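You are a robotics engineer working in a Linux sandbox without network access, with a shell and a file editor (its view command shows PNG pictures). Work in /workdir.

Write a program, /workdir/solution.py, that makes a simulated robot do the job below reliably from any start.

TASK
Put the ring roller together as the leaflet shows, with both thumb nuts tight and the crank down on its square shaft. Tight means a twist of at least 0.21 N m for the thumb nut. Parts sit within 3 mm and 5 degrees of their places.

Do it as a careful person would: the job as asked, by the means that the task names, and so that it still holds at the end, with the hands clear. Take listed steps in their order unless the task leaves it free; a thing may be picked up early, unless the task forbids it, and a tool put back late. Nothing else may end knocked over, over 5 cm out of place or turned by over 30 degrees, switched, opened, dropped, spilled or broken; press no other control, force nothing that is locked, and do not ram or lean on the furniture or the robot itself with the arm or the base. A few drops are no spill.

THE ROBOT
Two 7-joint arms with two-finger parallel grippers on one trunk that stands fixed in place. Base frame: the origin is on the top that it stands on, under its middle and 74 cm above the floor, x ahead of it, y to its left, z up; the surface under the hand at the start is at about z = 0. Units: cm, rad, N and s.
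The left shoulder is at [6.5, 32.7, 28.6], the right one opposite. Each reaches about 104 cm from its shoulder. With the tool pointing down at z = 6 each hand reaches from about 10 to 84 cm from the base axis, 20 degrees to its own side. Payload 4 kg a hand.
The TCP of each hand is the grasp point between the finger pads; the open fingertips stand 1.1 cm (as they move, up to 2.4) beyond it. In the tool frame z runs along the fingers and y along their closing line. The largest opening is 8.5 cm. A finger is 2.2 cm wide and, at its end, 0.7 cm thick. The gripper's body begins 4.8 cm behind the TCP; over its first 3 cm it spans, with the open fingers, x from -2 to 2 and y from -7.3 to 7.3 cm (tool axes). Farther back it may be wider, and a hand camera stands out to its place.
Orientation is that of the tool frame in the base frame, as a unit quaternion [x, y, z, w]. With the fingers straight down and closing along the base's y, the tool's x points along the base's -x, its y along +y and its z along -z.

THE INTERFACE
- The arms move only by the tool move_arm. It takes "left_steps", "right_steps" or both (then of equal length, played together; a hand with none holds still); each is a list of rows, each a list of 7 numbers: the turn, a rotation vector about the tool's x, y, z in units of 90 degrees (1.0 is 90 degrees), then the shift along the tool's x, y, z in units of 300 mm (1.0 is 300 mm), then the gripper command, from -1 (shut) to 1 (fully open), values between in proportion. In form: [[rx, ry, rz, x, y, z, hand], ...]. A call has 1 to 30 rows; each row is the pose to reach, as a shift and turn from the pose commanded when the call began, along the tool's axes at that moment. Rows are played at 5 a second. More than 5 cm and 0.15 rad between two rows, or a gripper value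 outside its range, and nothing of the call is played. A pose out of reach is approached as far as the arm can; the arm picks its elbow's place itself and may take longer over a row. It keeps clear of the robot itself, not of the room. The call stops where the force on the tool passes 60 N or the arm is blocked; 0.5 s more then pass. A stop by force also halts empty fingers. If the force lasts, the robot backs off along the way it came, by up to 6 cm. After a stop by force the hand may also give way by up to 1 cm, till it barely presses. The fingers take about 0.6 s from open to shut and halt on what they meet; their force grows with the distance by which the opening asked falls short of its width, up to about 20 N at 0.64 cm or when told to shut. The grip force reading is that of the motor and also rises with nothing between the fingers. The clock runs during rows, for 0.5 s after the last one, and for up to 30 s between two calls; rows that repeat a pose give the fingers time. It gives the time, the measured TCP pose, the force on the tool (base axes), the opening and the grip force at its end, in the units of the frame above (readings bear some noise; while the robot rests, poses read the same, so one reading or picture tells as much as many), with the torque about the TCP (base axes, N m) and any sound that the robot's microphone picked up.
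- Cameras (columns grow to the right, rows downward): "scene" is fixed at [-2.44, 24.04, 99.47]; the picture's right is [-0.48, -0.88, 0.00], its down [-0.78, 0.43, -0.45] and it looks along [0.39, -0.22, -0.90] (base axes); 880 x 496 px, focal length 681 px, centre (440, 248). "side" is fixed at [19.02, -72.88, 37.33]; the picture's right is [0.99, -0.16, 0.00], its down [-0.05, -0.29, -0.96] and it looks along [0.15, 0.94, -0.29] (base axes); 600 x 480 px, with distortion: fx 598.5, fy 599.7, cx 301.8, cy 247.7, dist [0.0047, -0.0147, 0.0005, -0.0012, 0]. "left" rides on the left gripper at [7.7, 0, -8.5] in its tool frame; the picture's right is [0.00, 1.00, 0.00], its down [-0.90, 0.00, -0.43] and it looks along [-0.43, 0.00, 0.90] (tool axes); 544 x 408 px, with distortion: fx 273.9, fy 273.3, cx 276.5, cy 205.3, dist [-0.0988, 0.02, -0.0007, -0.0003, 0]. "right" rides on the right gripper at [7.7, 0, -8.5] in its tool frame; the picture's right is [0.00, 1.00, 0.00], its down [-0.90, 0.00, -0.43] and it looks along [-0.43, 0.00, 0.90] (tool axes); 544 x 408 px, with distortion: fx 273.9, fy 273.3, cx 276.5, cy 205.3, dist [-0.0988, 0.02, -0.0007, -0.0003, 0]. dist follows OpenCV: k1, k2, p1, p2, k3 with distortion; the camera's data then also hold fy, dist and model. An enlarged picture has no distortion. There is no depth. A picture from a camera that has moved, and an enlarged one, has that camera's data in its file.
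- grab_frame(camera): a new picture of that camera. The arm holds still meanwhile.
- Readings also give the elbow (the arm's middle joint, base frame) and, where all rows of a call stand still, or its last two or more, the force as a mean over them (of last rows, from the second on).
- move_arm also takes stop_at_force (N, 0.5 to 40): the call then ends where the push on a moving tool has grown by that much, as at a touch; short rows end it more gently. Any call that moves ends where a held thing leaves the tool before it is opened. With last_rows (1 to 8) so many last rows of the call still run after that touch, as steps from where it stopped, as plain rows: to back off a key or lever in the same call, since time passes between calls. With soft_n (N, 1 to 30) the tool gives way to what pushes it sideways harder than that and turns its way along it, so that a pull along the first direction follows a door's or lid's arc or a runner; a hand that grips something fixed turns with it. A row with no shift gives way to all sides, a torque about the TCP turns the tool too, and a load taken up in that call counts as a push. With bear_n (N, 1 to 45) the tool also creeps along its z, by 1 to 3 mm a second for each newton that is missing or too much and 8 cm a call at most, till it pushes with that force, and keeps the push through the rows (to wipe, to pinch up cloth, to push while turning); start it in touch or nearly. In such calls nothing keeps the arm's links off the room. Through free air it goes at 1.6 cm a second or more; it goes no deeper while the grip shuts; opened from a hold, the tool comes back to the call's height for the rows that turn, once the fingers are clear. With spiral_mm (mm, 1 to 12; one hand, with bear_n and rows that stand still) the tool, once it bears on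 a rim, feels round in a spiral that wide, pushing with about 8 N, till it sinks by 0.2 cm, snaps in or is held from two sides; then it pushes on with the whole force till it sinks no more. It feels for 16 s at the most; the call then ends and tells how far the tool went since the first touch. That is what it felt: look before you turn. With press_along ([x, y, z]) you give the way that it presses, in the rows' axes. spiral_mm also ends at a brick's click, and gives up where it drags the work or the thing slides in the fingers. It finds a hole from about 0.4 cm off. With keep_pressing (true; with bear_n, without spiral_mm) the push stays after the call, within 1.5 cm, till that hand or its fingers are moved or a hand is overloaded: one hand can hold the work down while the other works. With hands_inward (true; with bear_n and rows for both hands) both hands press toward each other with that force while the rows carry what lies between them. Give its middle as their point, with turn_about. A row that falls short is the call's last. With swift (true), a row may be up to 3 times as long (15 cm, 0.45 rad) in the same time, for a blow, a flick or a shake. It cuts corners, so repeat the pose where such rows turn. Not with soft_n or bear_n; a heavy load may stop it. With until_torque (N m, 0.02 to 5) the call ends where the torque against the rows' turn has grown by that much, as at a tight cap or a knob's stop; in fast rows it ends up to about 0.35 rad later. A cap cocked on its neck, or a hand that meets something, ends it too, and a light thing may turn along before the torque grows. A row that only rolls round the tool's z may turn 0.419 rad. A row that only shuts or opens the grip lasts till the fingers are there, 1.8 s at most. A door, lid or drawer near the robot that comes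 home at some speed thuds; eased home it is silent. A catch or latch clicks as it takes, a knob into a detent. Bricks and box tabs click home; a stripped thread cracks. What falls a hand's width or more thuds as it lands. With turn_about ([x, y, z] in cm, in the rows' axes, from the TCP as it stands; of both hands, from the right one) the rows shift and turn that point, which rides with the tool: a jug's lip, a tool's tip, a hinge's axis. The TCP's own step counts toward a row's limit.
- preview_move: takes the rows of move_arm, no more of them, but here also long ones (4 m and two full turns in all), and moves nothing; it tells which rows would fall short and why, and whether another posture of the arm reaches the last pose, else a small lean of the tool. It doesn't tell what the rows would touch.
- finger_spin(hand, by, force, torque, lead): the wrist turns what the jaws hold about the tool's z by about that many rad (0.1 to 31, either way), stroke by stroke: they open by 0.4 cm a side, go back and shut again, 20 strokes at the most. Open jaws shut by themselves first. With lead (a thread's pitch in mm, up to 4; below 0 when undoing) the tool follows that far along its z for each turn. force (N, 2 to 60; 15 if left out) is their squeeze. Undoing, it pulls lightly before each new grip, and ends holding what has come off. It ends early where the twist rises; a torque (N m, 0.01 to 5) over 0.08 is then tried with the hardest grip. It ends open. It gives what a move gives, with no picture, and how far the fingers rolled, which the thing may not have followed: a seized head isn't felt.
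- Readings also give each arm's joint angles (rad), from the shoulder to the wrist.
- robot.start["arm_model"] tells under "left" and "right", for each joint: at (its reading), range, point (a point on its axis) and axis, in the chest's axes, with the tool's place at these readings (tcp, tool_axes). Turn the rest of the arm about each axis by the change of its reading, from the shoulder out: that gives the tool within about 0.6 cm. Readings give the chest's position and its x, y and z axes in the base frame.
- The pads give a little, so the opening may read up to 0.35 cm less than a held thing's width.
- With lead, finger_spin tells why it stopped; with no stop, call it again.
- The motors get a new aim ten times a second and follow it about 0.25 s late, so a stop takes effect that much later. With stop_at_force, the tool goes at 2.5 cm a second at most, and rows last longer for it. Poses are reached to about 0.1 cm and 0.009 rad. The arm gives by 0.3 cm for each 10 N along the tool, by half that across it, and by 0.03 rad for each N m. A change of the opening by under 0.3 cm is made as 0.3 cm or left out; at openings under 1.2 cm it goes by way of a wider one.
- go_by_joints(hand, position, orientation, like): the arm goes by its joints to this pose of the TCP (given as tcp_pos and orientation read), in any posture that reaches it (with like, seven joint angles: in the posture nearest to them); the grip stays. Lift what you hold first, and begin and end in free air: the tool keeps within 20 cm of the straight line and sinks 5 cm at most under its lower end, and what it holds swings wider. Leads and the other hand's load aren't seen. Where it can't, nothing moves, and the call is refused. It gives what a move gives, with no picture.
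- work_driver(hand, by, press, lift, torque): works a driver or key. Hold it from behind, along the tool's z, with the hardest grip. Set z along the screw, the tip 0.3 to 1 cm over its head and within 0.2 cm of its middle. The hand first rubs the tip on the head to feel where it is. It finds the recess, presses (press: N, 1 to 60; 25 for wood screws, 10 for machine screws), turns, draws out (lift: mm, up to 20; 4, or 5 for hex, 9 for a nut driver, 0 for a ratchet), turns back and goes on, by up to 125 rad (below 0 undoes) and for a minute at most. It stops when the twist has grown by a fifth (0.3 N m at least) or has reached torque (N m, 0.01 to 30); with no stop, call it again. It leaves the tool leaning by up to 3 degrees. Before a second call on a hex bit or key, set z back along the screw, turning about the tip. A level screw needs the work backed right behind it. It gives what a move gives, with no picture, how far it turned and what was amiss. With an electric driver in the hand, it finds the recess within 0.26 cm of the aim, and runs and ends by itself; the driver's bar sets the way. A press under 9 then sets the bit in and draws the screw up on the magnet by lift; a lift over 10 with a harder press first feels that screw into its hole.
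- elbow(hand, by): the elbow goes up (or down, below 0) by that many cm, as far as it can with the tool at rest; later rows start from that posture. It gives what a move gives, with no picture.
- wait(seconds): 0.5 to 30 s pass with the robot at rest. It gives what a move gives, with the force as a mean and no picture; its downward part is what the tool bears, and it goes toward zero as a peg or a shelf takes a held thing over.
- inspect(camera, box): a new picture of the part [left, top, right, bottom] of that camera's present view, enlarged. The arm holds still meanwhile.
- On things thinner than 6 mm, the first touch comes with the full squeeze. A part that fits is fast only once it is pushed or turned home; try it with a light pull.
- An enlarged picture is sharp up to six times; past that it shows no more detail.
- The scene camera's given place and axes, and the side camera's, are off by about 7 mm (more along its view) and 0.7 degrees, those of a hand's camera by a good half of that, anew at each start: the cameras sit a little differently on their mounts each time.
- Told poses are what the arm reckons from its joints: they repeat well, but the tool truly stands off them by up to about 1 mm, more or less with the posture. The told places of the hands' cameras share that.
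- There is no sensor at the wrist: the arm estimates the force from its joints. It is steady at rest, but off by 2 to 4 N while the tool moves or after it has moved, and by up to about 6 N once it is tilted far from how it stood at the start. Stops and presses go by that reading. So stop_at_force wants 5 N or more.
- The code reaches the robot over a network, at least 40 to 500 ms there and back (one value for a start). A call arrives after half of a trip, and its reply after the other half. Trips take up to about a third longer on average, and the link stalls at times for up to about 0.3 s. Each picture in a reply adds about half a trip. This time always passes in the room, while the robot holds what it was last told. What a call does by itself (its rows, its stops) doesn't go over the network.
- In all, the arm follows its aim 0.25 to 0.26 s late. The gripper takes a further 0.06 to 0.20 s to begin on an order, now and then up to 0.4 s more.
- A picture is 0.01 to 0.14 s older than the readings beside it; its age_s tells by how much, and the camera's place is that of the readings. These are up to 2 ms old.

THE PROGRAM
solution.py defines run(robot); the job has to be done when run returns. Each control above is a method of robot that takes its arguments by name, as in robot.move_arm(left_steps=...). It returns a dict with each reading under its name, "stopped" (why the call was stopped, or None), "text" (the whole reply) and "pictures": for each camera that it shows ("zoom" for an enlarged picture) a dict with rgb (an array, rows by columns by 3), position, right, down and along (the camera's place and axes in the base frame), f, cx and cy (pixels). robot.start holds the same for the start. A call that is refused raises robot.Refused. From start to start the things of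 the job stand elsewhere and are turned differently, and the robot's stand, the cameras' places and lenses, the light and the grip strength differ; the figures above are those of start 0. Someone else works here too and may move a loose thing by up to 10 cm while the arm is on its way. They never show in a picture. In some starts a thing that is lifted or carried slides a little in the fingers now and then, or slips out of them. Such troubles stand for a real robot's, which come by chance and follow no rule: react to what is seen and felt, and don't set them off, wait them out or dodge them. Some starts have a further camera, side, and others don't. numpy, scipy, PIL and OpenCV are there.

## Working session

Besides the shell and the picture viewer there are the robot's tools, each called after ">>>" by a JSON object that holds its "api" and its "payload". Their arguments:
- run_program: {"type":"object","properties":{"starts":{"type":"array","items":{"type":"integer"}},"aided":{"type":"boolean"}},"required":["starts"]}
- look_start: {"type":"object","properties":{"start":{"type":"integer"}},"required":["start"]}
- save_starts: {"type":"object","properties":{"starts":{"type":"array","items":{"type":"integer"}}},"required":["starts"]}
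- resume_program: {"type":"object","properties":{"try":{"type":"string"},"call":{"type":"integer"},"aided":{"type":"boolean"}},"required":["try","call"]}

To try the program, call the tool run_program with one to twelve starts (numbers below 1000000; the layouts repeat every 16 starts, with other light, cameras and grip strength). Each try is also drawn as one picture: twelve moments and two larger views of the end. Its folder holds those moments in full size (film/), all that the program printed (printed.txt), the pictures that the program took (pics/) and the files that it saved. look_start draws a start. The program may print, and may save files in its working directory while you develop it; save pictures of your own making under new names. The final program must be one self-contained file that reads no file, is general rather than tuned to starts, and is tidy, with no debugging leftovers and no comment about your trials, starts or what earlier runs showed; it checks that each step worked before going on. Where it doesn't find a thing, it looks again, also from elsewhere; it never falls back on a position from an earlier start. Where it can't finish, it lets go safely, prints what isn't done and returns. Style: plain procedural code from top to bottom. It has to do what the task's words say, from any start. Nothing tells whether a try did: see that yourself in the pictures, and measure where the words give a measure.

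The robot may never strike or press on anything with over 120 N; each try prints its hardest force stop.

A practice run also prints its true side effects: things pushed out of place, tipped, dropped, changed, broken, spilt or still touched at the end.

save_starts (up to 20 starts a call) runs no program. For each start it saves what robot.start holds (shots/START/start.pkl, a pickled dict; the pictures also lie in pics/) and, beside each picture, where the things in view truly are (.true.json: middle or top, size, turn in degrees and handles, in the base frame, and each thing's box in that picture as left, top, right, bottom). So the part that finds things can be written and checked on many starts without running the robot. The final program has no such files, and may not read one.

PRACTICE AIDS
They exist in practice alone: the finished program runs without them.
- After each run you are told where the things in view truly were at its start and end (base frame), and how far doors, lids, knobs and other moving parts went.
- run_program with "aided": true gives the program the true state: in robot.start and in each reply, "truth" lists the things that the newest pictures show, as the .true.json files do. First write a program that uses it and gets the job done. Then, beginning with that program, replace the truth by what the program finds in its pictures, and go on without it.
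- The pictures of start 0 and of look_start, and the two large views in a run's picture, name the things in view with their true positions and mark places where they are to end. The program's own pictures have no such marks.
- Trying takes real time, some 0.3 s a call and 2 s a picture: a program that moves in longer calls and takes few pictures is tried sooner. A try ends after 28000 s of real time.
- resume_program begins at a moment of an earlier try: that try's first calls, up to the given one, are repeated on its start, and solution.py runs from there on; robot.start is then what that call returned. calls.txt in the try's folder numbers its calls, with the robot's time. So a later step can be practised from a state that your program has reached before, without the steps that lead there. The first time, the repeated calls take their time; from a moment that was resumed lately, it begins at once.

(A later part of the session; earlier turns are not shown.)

>>> {"api": "run_program", "payload": {"starts": [66,72,68,67], "aided": true}}

```text
start 66: the program ran to its end; ended at 249 s after 129 calls; force stops 0; side effects: none; picture: runs/017_start66/film.png
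truly, at the start (base frame, cm): bronze bush middle [21.7, 37.2, 1.8], turned 38.0 degrees; grooved roller middle [6.2, 9.1, 1.5], turned -87.0 degrees; bronze bush middle [26.5, 31.7, 1.8], turned 1.0 degrees; grooved roller middle [45.2, 27.5, 1.5], turned 103.0 degrees; knurled drive roller middle [19.8, -35.9, 4.5], turned -39.0 degrees; bridge plate middle [29.2, -22.8, 0.5], turned -107.0 degrees; crank middle [39.4, -39.4, 2.9], turned 171.0 degrees; thumb nut middle [42.7, 12.5, 0.8], turned 67.0 degrees; thumb nut middle [35.1, 12.5, 0.8], turned 136.0 degrees; leaflet middle [62.3, -1.9, 13.3], turned -85.0 degrees; crank rest middle [40.5, -27.5, 1.8], turned -90.0 degrees; roller rest middle [27.5, -39.0, 1.1], turned -90.0 degrees
truly, at the end (base frame, cm): bronze bush middle [28.2, 0.5, 3.8], turned 52.0 degrees; grooved roller middle [6.2, 9.1, 1.5], turned -87.0 degrees; bronze bush middle [26.5, 31.7, 1.8], turned -6.0 degrees; grooved roller middle [45.2, 27.5, 1.5], turned 103.0 degrees; knurled drive roller middle [19.8, -35.9, 4.5], turned -39.0 degrees; bridge plate middle [29.2, -22.8, 0.5], turned -107.0 degrees; crank middle [39.4, -39.4, 2.9], turned 171.0 degrees; thumb nut middle [42.7, 12.5, 0.8], turned 67.0 degrees; thumb nut middle [35.1, 12.5, 0.8], turned 136.0 degrees; roller rest middle [27.5, -39.0, 1.1], turned -90.0 degrees
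step 0 bush call 27 clock 59.3
step 1 bush call 43 clock 94.4
Not done: fit a bush, fit a roller, fit a roller, fit a drive, fit a bridge, fit a nut, fit a nut, fit a crank, turn the crank as shown
clock 248.7 real 650

start 72: the program ran to its end; ended at 589 s after 293 calls; force stops 0; side effects: none; picture: runs/017_start72/film.png
truly, at the start (base frame, cm): bronze bush middle [34.1, 28.8, 1.8], turned 80.0 degrees; grooved roller middle [17.8, 12.7, 1.5], turned 74.0 degrees; bronze bush middle [31.2, 39.0, 1.8], turned -43.0 degrees; grooved roller middle [48.3, 46.6, 1.5], turned -175.0 degrees; knurled drive roller middle [47.2, -33.6, 4.5], turned -25.0 degrees; bridge plate middle [28.5, -14.4, 0.5], turned -105.0 degrees; crank middle [38.7, -6.3, 2.9], turned -133.0 degrees; thumb nut middle [40.3, 19.4, 0.8], turned -25.0 degrees; thumb nut middle [17.0, 36.3, 0.8], turned -106.0 degrees; leaflet middle [60.2, 1.0, 13.3], turned -99.0 degrees; crank rest middle [40.5, -17.5, 1.8], turned -90.0 degrees; roller rest middle [27.5, -29.0, 1.1], turned -90.0 degrees
truly, at the end (base frame, cm): bronze bush middle [28.1, 10.5, 3.8], turned 79.0 degrees; grooved roller middle [28.2, 1.5, 3.8], turned 60.0 degrees; bronze bush middle [28.2, 1.5, 3.8], turned -91.0 degrees; grooved roller middle [28.1, 10.5, 3.8], turned 171.0 degrees; knurled drive roller middle [34.6, 5.9, 5.0], turned 0.0 degrees; bridge plate middle [31.6, 5.9, 6.0], turned -91.0 degrees; crank middle [34.7, 0.6, 10.2], turned -90.0 degrees; thumb nut middle [28.2, 1.5, 8.1], turned 113.0 degrees; thumb nut middle [28.2, 10.5, 8.1], turned 169.0 degrees
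step 0 bush call 32 clock 80.0
step 1 bush call 47 clock 105.1
step 2 roller call 87 clock 182.6
step 3 roller call 128 clock 267.0
step 4 drive call 144 clock 296.5
step 5 bridge call 159 clock 321.0
step 6 nut call 199 clock 401.9
step 7 nut call 217 clock 436.9
step 8 crank call 250 clock 491.5
The ring roller is put together.
clock 588.4 real 1840

start 68: the program ran to its end; ended at 215 s after 114 calls; force stops 0; side effects: none; picture: runs/017_start68/film.png
truly, at the start (base frame, cm): bronze bush middle [16.7, 1.9, 1.8], turned 41.0 degrees; grooved roller middle [21.5, 10.5, 1.5], turned 95.0 degrees; bronze bush middle [19.2, 31.9, 1.8], turned 41.0 degrees; grooved roller middle [41.6, 8.1, 1.5], turned 109.0 degrees; knurled drive roller middle [29.7, -17.7, 4.5], turned -168.0 degrees; bridge plate middle [9.5, -17.3, 0.5], turned 153.0 degrees; crank middle [45.0, -7.1, 2.9], turned 101.0 degrees; thumb nut middle [39.7, 16.2, 0.8], turned -147.0 degrees; thumb nut middle [40.0, 36.3, 0.8], turned 154.0 degrees; leaflet middle [61.9, 4.1, 13.3], turned -92.0 degrees; crank rest middle [40.5, -27.5, 1.8], turned -90.0 degrees; rolled steel ring middle [63.9, 42.9, 2.4], turned -79.0 degrees; rolled steel ring middle [64.0, 43.0, 0.8], turned -90.0 degrees
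truly, at the end (base frame, cm): bronze bush middle [16.7, 1.9, 1.8], turned 41.0 degrees; grooved roller middle [21.5, 10.5, 1.5], turned 95.0 degrees; bronze bush middle [19.2, 31.8, 1.8], turned 41.0 degrees; grooved roller middle [41.6, 8.1, 1.5], turned 109.0 degrees; knurled drive roller middle [29.7, -17.7, 4.5], turned -168.0 degrees; bridge plate middle [9.5, -17.3, 0.5], turned 153.0 degrees; crank middle [45.0, -7.1, 2.9], turned 101.0 degrees; thumb nut middle [39.7, 16.2, 0.8], turned -147.0 degrees; thumb nut middle [40.0, 36.3, 0.8], turned 154.0 degrees; roller rest middle [27.5, -39.0, 1.1], turned -90.0 degrees
step 0 bush call 29 clock 63.1
Not done: fit a bush, fit a bush, fit a roller, fit a roller, fit a drive, fit a bridge, fit a nut, fit a nut, fit a crank, turn the crank as shown
clock 214.7 real 548

start 67: the program ran to its end; ended at 373 s after 231 calls; force stops 0; side effects: none; picture: runs/017_start67/film.png
truly, at the start (base frame, cm): bronze bush middle [13.2, 27.4, 1.8], turned 52.0 degrees; grooved roller middle [40.0, 15.0, 1.5], turned 144.0 degrees; bronze bush middle [48.6, 14.8, 1.8], turned -75.0 degrees; grooved roller middle [14.5, 10.0, 1.5], turned -156.0 degrees; knurled drive roller middle [41.7, -42.3, 4.5], turned -127.0 degrees; bridge plate middle [21.3, -26.5, 0.5], turned 2.0 degrees; crank middle [15.7, -18.8, 2.9], turned 53.0 degrees; thumb nut middle [43.6, 30.9, 0.8], turned -85.0 degrees; thumb nut middle [22.1, 28.1, 0.8], turned -7.0 degrees; leaflet middle [60.4, -16.2, 13.3], turned -97.0 degrees; crank rest middle [40.5, -27.5, 1.8], turned -90.0 degrees; roller rest middle [27.5, -39.0, 1.1], turned -90.0 degrees
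truly, at the end (base frame, cm): bronze bush middle [28.2, -8.5, 3.8], turned 64.0 degrees; grooved roller middle [28.2, 0.5, 3.8], turned 127.0 degrees; bronze bush middle [28.2, 0.5, 3.8], turned -120.0 degrees; grooved roller middle [5.3, 25.7, 2.4], turned 103.0 degrees; knurled drive roller middle [41.7, -42.3, 4.5], turned -127.0 degrees; bridge plate middle [21.3, -26.5, 0.5], turned 2.0 degrees; crank middle [15.7, -18.8, 2.9], turned 53.0 degrees; thumb nut middle [43.6, 30.9, 0.8], turned -85.0 degrees; thumb nut middle [26.1, 22.0, 0.8], turned 91.0 degrees; roller rest middle [27.5, -39.0, 1.1], turned -90.0 degrees
step 0 bush call 27 clock 61.1
step 1 bush call 42 clock 86.9
step 2 roller call 60 clock 119.0
step 3 roller call 93 clock 168.4
Not done: fit a roller, fit a drive, fit a bridge, fit a nut, fit a nut, fit a crank, turn the crank as shown
clock 373.2 real 1151
```

```bash
cd /workdir; dev/lg 017_start68 'STEP 0' '' 230 | grep -v survey | head -60
```

```text
[  63.1] === STEP 0 bush after call 29
[  63.1]   <best_plan> bush right c3.6 open4.0 w2.0 g[-0.    0.    3.21] tilt 0/0 goal[28.12  0.44  2.  ] t0 h-60
[  63.1]   <best_plan> bush right c3.6 open4.0 w2.0 g[-0.    0.    3.21] tilt 0/0 goal[28.12  0.44  2.  ] t0 h-60
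[  75.3] #30 mv right 22  p [18.98, 8.34, 15.74] w 4.05 F [-0.7, -0.6, 0.7] Mz -0.05 q [ 0.7  0.6 -0.8  1.8  0.5  1.  -0.6]  
[  77.2] #31 mv right 6  p [19.12, 31.9, 9.94] w 4.05 F [-0.5, 0.1, 0.4] Mz 0.02 q [ 1.1  1.1 -0.8  0.8  0.7  1.4  0.2]  
[  77.2]   <best_plan> bush right c2.4 open4.0 w2.0 g[-0.    0.    3.21] tilt 0/0 goal[28.12  0.44  2.  ] t0 h-60
[  81.8] #33 mv right 2 {'saf': 12} p [19.21, 31.82, 3.26] w 4.05 F [-0.6, -0.1, -0.6] Mz 0.03 q [ 1.1  1.2 -0.8  0.9  0.7  1.3  0.1]  
[  83.0] #34 mv right 1  p [19.23, 31.83, 3.3] w 2.0 F [-0.3, 0.1, -0.1] Mz 0.02 q [ 1.1  1.2 -0.8  0.9  0.7  1.3  0.1]  
[  83.0]   <close_on> True
[  83.0]   <pick> True
[  83.0] !!! DROP bush at [21.34 28.79  8.  ]
[  85.2] #35 mv right 4  p [22.08, 21.54, 7.9] w 4.49 F [-1.4, 0.8, 0.6] Mz -0.01 q [ 0.9  1.  -0.7  1.3  0.7  1.1 -0.3]  
[  87.2] #36 mv right 1  p [22.16, 21.45, 8.02] w 0.0 F [-1.1, 0.6, 0.6] Mz -0.08 q [ 0.9  1.  -0.7  1.3  0.7  1.1 -0.3]  
[  88.0] #37 mv right 1  p [22.16, 21.45, 8.01] w 0.0 F [-1.2, 0.6, 0.4] Mz -0.08 q [ 0.9  1.  -0.7  1.3  0.7  1.1 -0.3]  
[  89.1] #38 mv right 1  p [22.16, 21.45, 8.0] w 0.99 F [-1.2, 0.6, 0.4] Mz -0.08 q [ 0.9  1.  -0.7  1.3  0.7  1.1 -0.3]  
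[  90.3] #39 mv right 3  p [22.07, 21.45, 14.96] w 0.99 F [-0.2, 0.4, 0.3] Mz 0.01 q [ 0.9  0.9 -0.8  1.3  0.6  1.2 -0.2]  
[  90.3]   <lower_onto_seat> False
[  90.3]   <plate_shift> [ 0.    0.    0.    0.04 -0.15  0.  ]
[  90.3]   <offset> (array([0., 0., 0.]), array([-0.,  0.]), 'h 0.0')
[  92.9] #42 mv right 6  p [28.25, 0.98, 22.39] w 8.51 F [1.0, 0.7, 0.0] Mz -0.01 q [ 0.3  0.5 -1.   1.7  0.5  1.2  0.1]  
[  92.9]   <plate_shift> [-0.    0.    0.01  0.   -0.07 -0.  ]
[  92.9]   <offset> (array([ 0.02, -0.42,  0.07]), array([-0.02, -0.01]), 'h 0.4')
[  92.9]   <confirm> (False, 'bush[28.1   0.37  3.33] t0 h-60 q0.30 s0.45')
[  98.8] #45 mv right 22  p [19.95, -64.01, 32.65] w 8.51 F [-0.1, -0.4, -0.2] Mz 0.01 q [-1.1  0.1  0.1  1.7 -0.   1.4  0. ]  
[  98.8]   <search> ['bush[19.22 31.83  1.75] t0 h-0 q0.86 s1.00']
[  98.8]   <best_plan> bush left c5.1 open2.9 w2.0 g[0.   0.   3.21] tilt 0/0 goal[28.12  0.44  2.  ] t0 h-60
[  98.8]   <best_plan> bush left c5.1 open2.9 w2.0 g[0.   0.   3.21] tilt 0/0 goal[28.12  0.44  2.  ] t0 h-60
[ 105.1] #48 mv left 18  p [28.4, 0.33, 11.82] w 2.92 F [0.8, 0.4, 0.4] Mz 0.0 q [ 0.5  0.6 -0.7  1.9  0.5  0.8 -1.4]  
[ 105.1]   <best_plan> bush left c4.0 open2.9 w2.0 g[0.   0.   3.21] tilt 0/0 goal[28.12  0.44  2.  ] t0 h-60
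[ 109.3] #50 mv left 2 {'saf': 12} p [28.05, 0.38, 4.86] w 2.92 F [0.2, 0.5, 0.3] Mz 0.13 q [ 0.6  0.7 -0.5  2.   0.6  0.6 -1.6]  
[ 110.5] #51 mv left 1  p [28.07, 0.52, 4.86] w 1.2 F [0.8, 3.8, 0.3] Mz -0.14 q [ 0.6  0.7 -0.5  2.   0.6  0.6 -1.5]  
[ 112.2] #52 mv left 1  p [28.07, 0.52, 4.86] w 2.88 F [0.5, 0.6, 0.0] Mz 0.06 q [ 0.6  0.7 -0.5  2.   0.6  0.6 -1.5]  
[ 113.4] #53 mv left 3  p [28.03, 0.44, 11.9] w 2.88 F [-0.1, 0.4, -0.5] Mz 0.1 q [ 0.5  0.5 -0.7  2.   0.5  0.8 -1.4]  
[ 113.4]   <close_on> False
[ 113.4]   <pick> False
[ 113.4]   <best_plan> bush left c4.0 open2.9 w2.0 g[0.   0.   3.21] tilt 0/0 goal[28.12  0.44  2.  ] t0 h-60
[ 113.4]   <best_plan> bush left c4.0 open2.9 w2.0 g[0.   0.   3.21] tilt 0/0 goal[28.12  0.44  2.  ] t0 h-60
[ 115.2] #54 mv left 1  p [28.05, 0.34, 11.77] w 2.88 F [0.3, -0.1, -0.3] Mz 0.05 q [ 0.5  0.6 -0.7  1.9  0.5  0.8 -1.4]  
[ 115.2]   <best_plan> bush left c4.0 open2.9 w2.0 g[0.   0.   3.21] tilt 0/0 goal[28.12  0.44  2.  ] t0 h-60
[ 119.5] #56 mv left 2 {'saf': 12} p [28.13, 0.47, 4.75] w 2.88 F [1.1, 0.3, 1.8] Mz 0.01 q [ 0.6  0.7 -0.5  2.   0.6  0.6 -1.5]  
[ 120.7] #57 mv left 1  p [28.15, 0.5, 4.77] w 1.2 F [1.5, 1.8, 1.8] Mz -0.23 q [ 0.6  0.7 -0.5  2.   0.6  0.6 -1.5]  
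[ 121.9] #58 mv left 1  p [28.15, 0.47, 4.77] w 2.88 F [1.0, 0.4, 1.8] Mz 0.01 q [ 0.6  0.7 -0.5  2.   0.6  0.6 -1.5]  
[ 123.2] #59 mv left 3  p [28.18, 0.38, 11.84] w 2.83 F [0.4, 0.0, -1.4] Mz 0.01 q [ 0.5  0.6 -0.7  1.9  0.5  0.8 -1.4]  
[ 123.2]   <close_on> False
[ 123.2]   <pick> False
[ 123.2]   <best_plan> bush left c4.1 open2.9 w2.0 g[0.   0.   3.21] tilt 0/0 goal[28.12  0.44  2.  ] t0 h-60
[ 123.2]   <best_plan> bush left c4.1 open2.9 w2.0 g[0.   0.   3.21] tilt 0/0 goal[28.12  0.44  2.  ] t0 h-60
[ 124.9] #60 mv left 1  p [28.15, 0.4, 11.79] w 2.88 F [0.0, 0.3, -0.7] Mz -0.06 q [ 0.5  0.6 -0.7  1.9  0.5  0.8 -1.4]  
[ 124.9]   <best_plan> bush left c4.1 open2.9 w2.0 g[0.   0.   3.21] tilt 0/0 goal[28.12  0.44  2.  ] t0 h-60
[ 129.1] #62 mv left 2 {'saf': 12} p [28.04, 0.32, 4.73] w 2.88 F [-0.2, -0.6, 0.8] Mz 0.0 q [ 0.6  0.7 -0.5  2.   0.6  0.6 -1.5]  
[ 130.3] #63 mv left 1  p [28.01, 0.5, 4.73] w 1.2 F [-0.8, 2.1, 0.9] Mz 0.1 q [ 0.6  0.7 -0.5  2.   0.6  0.6 -1.5]  
[ 131.3] #64 mv left 1  p [28.08, 0.34, 4.74] w 2.88 F [0.4, -0.5, 0.2] Mz -0.08 q [ 0.6  0.7 -0.5  2.   0.6  0.6 -1.5]  
[ 132.5] #65 mv left 3  p [28.02, 0.39, 11.8] w 2.88 F [0.2, -0.2, -0.8] Mz 0.11 q [ 0.5  0.6 -0.7  2.   0.5  0.8 -1.4]  
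[ 132.5]   <close_on> False
[ 132.5]   <pick> False
[ 132.5]   <best_plan> bush left c4.0 open2.9 w2.0 g[0.   0.   3.21] tilt 0/0 goal[28.12  0.44  2.  ] t0 h-60
[ 132.5]   <best_plan> bush left c4.0 open2.9 w2.0 g[0.   0.   3.21] tilt 0/0 goal[28.12  0.44  2.  ] t0 h-60
[ 134.4] #66 mv left 1  p [28.12, 0.36, 11.75] w 2.88 F [0.3, 0.1, -0.1] Mz 0.04 q [ 0.5  0.6 -0.7  1.9  0.5  0.8 -1.4]  
[ 134.4]   <best_plan> bush left c4.1 open2.9 w2.0 g[0.   0.   3.21] tilt 0/0 goal[28.12  0.44  2.  ] t0 h-60
[ 138.6] #68 mv left 2 {'saf': 12} p [28.03, 0.39, 4.78] w 2.88 F [-0.3, 0.4, -0.6] Mz 0.04 q [ 0.6  0.7 -0.5  2.   0.6  0.6 -1.5]  
```

```bash
cd /workdir; dev/lg 017_start66 'STEP 1' '' 200 | grep -v survey | head -30
```

```text
[  94.4] === STEP 1 bush after call 43
[  94.4]   <best_plan> bush right c3.5 open4.0 w2.0 g[-0.    0.    3.21] tilt 0/0 goal[28.07 -8.42  2.  ] t0 h-90
[  94.4]   <best_plan> bush right c3.5 open4.0 w2.0 g[-0.    0.    3.21] tilt 0/0 goal[28.07 -8.42  2.  ] t0 h-90
[  98.5] #44 mv right 8  p [26.42, 31.92, 10.16] w 4.0 F [-0.4, -1.3, -0.7] Mz 0.14 q [ 1.   1.3 -1.1  0.7  1.   1.5  1. ]  
[  98.5]   <best_plan> bush right c3.2 open4.0 w2.0 g[-0.    0.    3.21] tilt 0/0 goal[28.07 -8.42  2.  ] t0 h-105
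[ 102.8] #46 mv right 2 {'saf': 12} p [26.47, 31.76, 3.25] w 4.0 F [-0.5, -0.8, 0.9] Mz 0.19 q [ 1.   1.4 -1.1  0.8  1.1  1.4  1. ]  
[ 104.1] #47 mv right 1  p [26.47, 31.77, 3.28] w 2.0 F [-0.4, -0.4, 1.0] Mz 0.2 q [ 1.   1.4 -1.1  0.8  1.1  1.4  1. ]  
[ 104.1]   <close_on> True
[ 104.1]   <pick> True
[ 104.1] !!! DROP bush at [28.07 -8.42 12.66]
[ 105.5] #48 mv right 18  p [26.83, 24.16, 7.93] w 0.0 F [-1.4, -0.3, 0.9] Mz 0.06 q [ 0.8  1.1 -1.   1.2  1.   1.3  0.5] STOP4 the held thing left the tool; the commanded pose is now the 
[ 106.5] #49 mv right 1  p [26.83, 24.15, 7.97] w 0.0 F [-1.3, -0.2, 0.8] Mz 0.1 q [ 0.8  1.1 -1.   1.1  1.   1.3  0.5]  
[ 107.4] #50 mv right 1  p [26.83, 24.15, 7.95] w 0.0 F [-1.3, -0.1, 0.8] Mz 0.08 q [ 0.8  1.1 -1.   1.1  1.   1.3  0.5]  
[ 108.5] #51 mv right 1  p [26.83, 24.15, 7.94] w 1.0 F [-1.3, -0.1, 0.8] Mz 0.09 q [ 0.8  1.1 -1.   1.1  1.   1.3  0.5]  
[ 109.8] #52 mv right 3  p [26.79, 24.08, 15.0] w 1.0 F [0.3, -0.1, 0.0] Mz 0.0 q [ 0.8  1.1 -1.1  1.1  0.9  1.4  0.6]  
[ 109.8]   <lower_onto_seat> False
[ 109.8]   <plate_shift> [ 0.    0.    0.01 -0.02 -0.12  0.  ]
[ 109.8]   <offset> (array([0., 0., 0.]), array([-0.,  0.]), 'h -0.0')
[ 113.2] #55 mv right 8  p [28.11, -8.0, 22.19] w 8.52 F [-0.9, -0.8, 0.6] Mz 0.08 q [-0.1  0.4 -1.3  2.   0.5  1.1 -0.1]  
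[ 113.2]   <plate_shift> [-0.    0.   -0.    0.03 -0.08  0.  ]
[ 113.2]   <offset> (array([ 0.02, -0.39,  0.09]), array([-0.02, -0.  ]), 'h 0.2')
[ 113.2]   <confirm> (False, 'bush[28.1  -8.48  3.36] t0 h-105 q0.25 s0.44')
[ 118.7] #58 mv right 19  p [20.27, -64.01, 32.65] w 8.52 F [0.1, -0.5, -0.1] Mz 0.04 q [-1.6  0.1 -0.6  1.7  0.1  1.4 -0.1]  
[ 118.7]   <search> ['bush[26.59 32.    1.75] t0 h-1 q0.87 s1.00']
[ 118.7]   <best_plan> bush left c5.2 open2.9 w2.0 g[ 0.   -0.    3.21] tilt 0/0 goal[28.07 -8.42  2.  ] t0 h-105
[ 118.7]   <best_plan> bush left c5.2 open2.9 w2.0 g[ 0.   -0.    3.21] tilt 0/0 goal[28.07 -8.42  2.  ] t0 h-105
[ 126.9] #61 mv left 22  p [27.44, -2.87, 13.58] w 2.88 F [-2.2, -0.5, 0.0] Mz -0.04 q [ 0.4  0.7 -1.1  1.8  0.8  1.  -0.1]  
[ 128.0] #62 mv left 2  p [28.15, -8.58, 11.78] w 2.88 F [-1.4, -0.8, -0.6] Mz -0.01 q [ 0.5  0.9 -1.1  1.7  0.8  1.1  0. ]  
[ 128.0]   <best_plan> bush left c4.0 open2.9 w2.0 g[ 0.   -0.    3.21] tilt 0/0 goal[28.07 -8.42  2.  ] t0 h-105
[ 133.2] #64 mv left 2 {'saf': 12} p [28.11, -8.46, 4.84] w 2.88 F [-1.2, -0.3, -1.6] Mz -0.03 q [ 0.5  1.  -1.   1.7  1.   1.  -0. ]  
```

```bash
cd /workdir; W=170 dev/odd 017_start72 017_start67; dev/lg 017_start67 'STEP 3' '' 220 | grep -v -E 'mv (left|right)|offset|plate_shift' | cut -c1-260 | head -50
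```

```text
=========== 017_start72
[   3.3] #1 mv left 22  p [35.9, 44.34, 35.36] F [0.5, -0.9, 1.4] Mz -0.03 q [ 0.5  1.   2.3  1.7 -0.8  2.  -3.1]  left hand out of reach, approached as far as the arm ca
[  13.2] #2 go_by_joints left 0 {'hand': 'left', 'position': [20.0, 64.0, 32.5], 'like': [-1.14660191889113, 0.08053845625927958, 0.0, 1.7178407365211894, 1.5257707686978
[  80.0] S0 bush
[ 105.1] S1 bush
[ 118.1] #49 go_by_joints right 0 {'hand': 'right', 'position': [20.0, -64.0, 32.5], 'like': [-1.14660191889113, 0.08053845625927958, 0.0, 1.7178407365211894, 1.525770768
[ 128.3] !!! DROP bush at [30.33 30.8   7.78]
[ 135.4]   <lower_onto_seat> False
[ 138.8]   <confirm> (False, 'bush[28.33  1.5   3.44] t0 h-59 q0.30 s0.68')
[ 148.9] #65 go_by_joints left 0 {'hand': 'left', 'position': [20.0, 64.0, 32.5], 'like': [-1.14660191889113, 0.08053845625927958, 0.0, 1.7178407365211894, 1.525770768697
[ 182.6] S2 roller
[ 189.1] #88 mv right 19  p [20.56, -62.27, 31.17] F [-0.7, 1.0, -0.4] Mz 0.06 q [-3.1 -0.4 -1.5  1.8 -0.4  1.4  0.6]  right hand out of reach, approached as far as the a
[ 194.9] #89 go_by_joints right 0 {'hand': 'right', 'position': [20.0, -64.0, 32.5], 'like': [-1.14660191889113, 0.08053845625927958, 0.0, 1.7178407365211894, 1.525770768
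[ 206.4] !!! DROP roller at [23.79 11.41 11.04]
[ 214.1]   <lower_onto_seat> False
[ 216.7]   <confirm> (False, 'roller[28.06 10.83  6.72] t1 h7 q0.26 s0.88')
[ 238.7] #112 mv right 17  p [21.64, -61.8, 32.4] F [0.1, 0.5, 0.6] Mz -0.07 q [-3.1 -0.4 -1.5  1.7 -0.4  1.5  0.5]  right hand out of reach, approached as far as the arm
[ 244.4] #113 go_by_joints right 0 {'hand': 'right', 'position': [20.0, -64.0, 32.5], 'like': [-1.14660191889113, 0.08053845625927958, 0.0, 1.7178407365211894, 1.52577076
[ 267.0] S3 roller
[ 296.5] S4 drive
[ 321.0] S5 bridge
[ 339.5] !!! DROP bridge at [29.19 -8.62 12.06]
[ 346.9]   <lower_onto_seat> False
[ 350.1]   <confirm> (False, 'bridge[31.59  5.88  6.03] t0 h-0 q0.27 s0.95')
[ 372.1] #183 mv right 17  p [21.44, -61.66, 32.21] F [0.0, 0.7, 0.3] Mz 0.0 q [-3.1 -0.3 -1.6  1.7 -0.3  1.4  0.5]  right hand out of reach, approached as far as the arm
[ 377.9] #184 go_by_joints right 0 {'hand': 'right', 'position': [20.0, -64.0, 32.5], 'like': [-1.14660191889113, 0.08053845625927958, 0.0, 1.7178407365211894, 1.52577076
[ 401.9] S6 nut
[ 430.3] #210 mv right 1 {'saf': 10} p [28.07, 10.5, 9.83] F [1.1, 5.1, -2.1] Mz 0.11 q [ 0.7  0.8 -0.7  1.7  0.6  0.9 -1.9] STOP1 touch
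[ 436.9] S7 nut
[ 447.5] !!! DROP nut at [28.28  1.52 12.  ]
[ 456.0]   <lower_onto_seat> False
[ 459.0]   <confirm> (False, 'nut[28.46  1.4   6.45] t1 h-0 q0.30 s0.83')
[ 491.5] S8 crank
[ 510.3] #256 go_by_joints right 0 {'hand': 'right', 'position': [20.0, -64.0, 32.5], 'like': [-1.14660191889113, 0.08053845625927958, 0.0, 1.7178407365211894, 1.52577076
[ 533.8] !!! DROP crank at [38.92 -3.51  9.7 ]
[ 540.8]   <lower_onto_seat> False
[ 544.1]   <confirm> (False, 'crank[34.68  0.83  9.84] t4 h-89 q0.24 s0.94')
=========== 017_start67
[  42.1] #14 go_by_joints left 0 {'hand': 'left', 'position': [19.990000000000002, 64.02000000000001, 32.5], 'like': [-1.14660191889113, 0.08037619542619412, 0.0, 1.71704
[  61.1] S0 bush
[  86.9] S1 bush
[ 119.0] S2 roller
[ 127.5] !!! DROP roller at [28.14  0.56 11.74]
[ 135.2]   <lower_onto_seat> False
[ 137.2]   <confirm> (False, 'roller[27.89  0.19  4.04] t1 h-17 q0.31 s0.99')
[ 168.4] S3 roller
[ 168.4]   <best_plan> None
[ 168.4]   <best_plan> None
[ 168.4]   <set_aside> False
[ 177.1] !!! DROP nut at [24.   24.    5.55]
[ 184.1]   <set_aside> True
[ 194.2] #105 go_by_joints right 0 {'hand': 'right', 'position': [19.990000000000002, -63.98, 32.5], 'like': [-1.1466019188911298, 0.08037619542619412, 0.0, 1.71704156649
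[ 194.2]   <best_plan> None
[ 194.2]   <best_plan> None
[ 194.2]   <set_aside> False
[ 215.0]   <set_aside> True
[ 215.0]   <best_plan> None
[ 215.0]   <best_plan> None
[ 215.0]   <set_aside> False
[ 230.4]   <set_aside> True
[ 230.4]   <best_plan> None
[ 230.4]   <best_plan> None
[ 230.4]   <set_aside> False
[ 247.5]   <set_aside> True
[ 247.5]   <best_plan> None
[ 247.5]   <best_plan> None
[ 247.5]   <set_aside> False
[ 262.9]   <set_aside> True
[ 262.9]   <best_plan> None
[ 262.9]   <best_plan> None
[ 262.9]   <set_aside> False
[ 277.7]   <set_aside> True
[ 277.7]   <best_plan> None
[ 277.7]   <best_plan> None
[ 277.7]   <set_aside> False
[ 293.0]   <set_aside> True
[ 293.0]   <best_plan> None
[ 293.0]   <best_plan> None
[ 293.0]   <set_aside> False
[ 307.8]   <set_aside> True
[ 307.8]   <best_plan> None
[ 307.8]   <best_plan> None
[ 307.8]   <set_aside> False
[ 322.4]   <set_aside> True
[ 322.4]   <best_plan> None
[ 322.4]   <best_plan> None
[ 322.4]   <set_aside> False
[ 337.3]   <set_aside> True
[ 337.3]   <best_plan> None
[ 337.3]   <best_plan> None
[ 337.3]   <set_aside> False
[ 351.8]   <set_aside> True
[ 351.8]   <best_plan> None
[ 351.8]   <best_plan> None
[ 351.8]   <set_aside> False
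[ 366.0]   <set_aside> True
[ 168.4] === STEP 3 roller after call 93
[ 168.4]   <survey> ['crank[ 15.54 -18.71   2.93] t14 h53 q0.79 s1.00', 'bridge[ 21.12 -26.45   0.5 ] t0 h92 q0.82 s0.79', 'drive[ 41.53 -42.33   4.45] t0 h54 q0.84 s0.91', 'nut[43.56 30.99  0.75] t0 h-0 q0.81 s0.71', 'n
[ 168.4]   <best_plan> None
[ 168.4]   <best_plan> None
[ 168.4]   <set_aside> False
[ 168.4]   <best_plan> nut right c0.4 open5.0 w3.0 g[0.   0.   2.55] tilt 0/0 goal[24. 24.  0.] t0 h0
[ 168.4]   <best_plan> nut right c0.4 open5.0 w3.0 g[0.   0.   2.55] tilt 0/0 goal[24. 24.  0.] t0 h0
[ 172.1]   <best_plan> nut right c0.3 open5.0 w3.0 g[0.   0.   2.55] tilt 0/0 goal[24. 24.  0.] t0 h0
[ 177.1]   <close_on> True
[ 177.1]   <pick> True
[ 177.1]   <best_plan> nut right c0.2 open8.5 w3.0 g[0.   0.   2.55] tilt 0/0 goal[24. 24.  0.] t0 h0
[ 177.1] !!! DROP nut at [24.   24.    5.55]
[ 184.1]   <set_down> None
[ 184.1]   <set_aside> True
[ 194.2] #105 go_by_joints right 0 {'hand': 'right', 'position': [19.990000000000002, -63.98, 32.5], 'like': [-1.1466019188911298, 0.08037619542619412, 0.0, 1.7170415664929806, 5.849318741282912e-17, 1.3441748916706187, 
[ 194.2]   <search> ['nut[26.62 21.33  0.75] t0 h-0 q0.68 s1.00']
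[ 194.2]   <survey> ['crank[ 15.54 -18.71   2.93] t14 h53 q0.79 s1.00', 'bridge[ 21.12 -26.45   0.5 ] t0 h92 q0.82 s0.79', 'drive[ 41.53 -42.33   4.45] t0 h54 q0.84 s0.91', 'nut[43.56 30.99  0.75] t0 h-0 q0.81 s0.71', 'b
[ 194.2]   <best_plan> None
[ 194.2]   <best_plan> None
[ 194.2]   <set_aside> False
[ 194.2]   <best_plan> nut right c1.2 open5.0 w3.0 g[ 0.   -0.    2.55] tilt 0/0 goal[26. 22.  0.] t0 h0
[ 194.2]   <best_plan> nut right c1.2 open5.0 w3.0 g[ 0.   -0.    2.55] tilt 0/0 goal[26. 22.  0.] t0 h0
[ 203.3]   <best_plan> nut right c0.1 open5.0 w3.0 g[ 0.   -0.    2.55] tilt 0/0 goal[26. 22.  0.] t0 h0
[ 208.7]   <close_on> True
[ 208.7]   <pick> True
[ 208.7]   <best_plan> nut right c0.1 open8.5 w3.0 g[ 0.   -0.    2.55] tilt 0/0 goal[26. 22.  0.] t0 h0
[ 210.2]   <measure_held> True change in tool frame [-0.21 -0.07 -0.03 -0.11  0.04  0.45] [0.72 0.87 0.87]
[ 215.0]   <search> ['nut[25.95 22.01  0.75] t180 h-178 q0.64 s1.00']
[ 215.0]   <set_down> None
[ 215.0]   <set_aside> True
[ 215.0]   <survey> ['crank[ 15.54 -18.71   2.93] t14 h53 q0.79 s1.00', 'bridge[ 21.12 -26.45   0.5 ] t0 h92 q0.82 s0.79', 'drive[ 41.53 -42.33   4.45] t0 h54 q0.84 s0.91', 'nut[43.56 30.99  0.75] t0 h-0 q0.81 s0.71', 'b
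[ 215.0]   <best_plan> None
[ 215.0]   <best_plan> None
[ 215.0]   <set_aside> False
[ 215.0]   <best_plan> nut right c48.0 open5.0 w3.0 g[-0.  0. -1.] tilt 0/0 goal[26.  22.   1.5] t180 h-178
[ 215.0]   <best_plan> nut right c48.0 open5.0 w3.0 g[-0.  0. -1.] tilt 0/0 goal[26.  22.   1.5] t180 h-178
[ 218.1]   <best_plan> nut right c48.0 open5.0 w3.0 g[-0.  0. -1.] tilt 0/0 goal[26.  22.   1.5] t180 h-176
[ 223.8]   <close_on> True
[ 223.8]   <pick> True
[ 223.8]   <best_plan> nut right c47.1 open8.5 w3.0 g[-0.  0. -1.] tilt 0/0 goal[26.   22.    1.51] t180 h-176
[ 225.2]   <measure_held> True change in tool frame [-0.04  0.19 -0.    0.01  0.03 -0.02] [0.81 0.81 0.81]
[ 230.4]   <set_down> None
[ 230.4]   <set_aside> True
[ 230.4]   <survey> ['crank[ 15.54 -18.71   2.93] t14 h53 q0.79 s1.00', 'bridge[ 21.12 -26.45   0.5 ] t0 h92 q0.82 s0.79', 'drive[ 41.53 -42.33   4.45] t0 h54 q0.84 s0.91', 'nut[43.56 30.99  0.75] t0 h-0 q0.81 s0.71', 'b
[ 230.4]   <best_plan> None
[ 230.4]   <best_plan> None
[ 230.4]   <set_aside> False
[ 230.4]   <best_plan> nut right c48.0 open5.0 w3.0 g[-0.  0. -1.] tilt 0/0 goal[26.  22.   1.5] t180 h-173
[ 230.4]   <best_plan> nut right c48.0 open5.0 w3.0 g[-0.  0. -1.] tilt 0/0 goal[26.  22.   1.5] t180 h-173
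[ 233.0]   <best_plan> nut right c48.0 open5.0 w3.0 g[-0.  0. -1.] tilt 0/0 goal[26.  22.   1.5] t180 h-172
```

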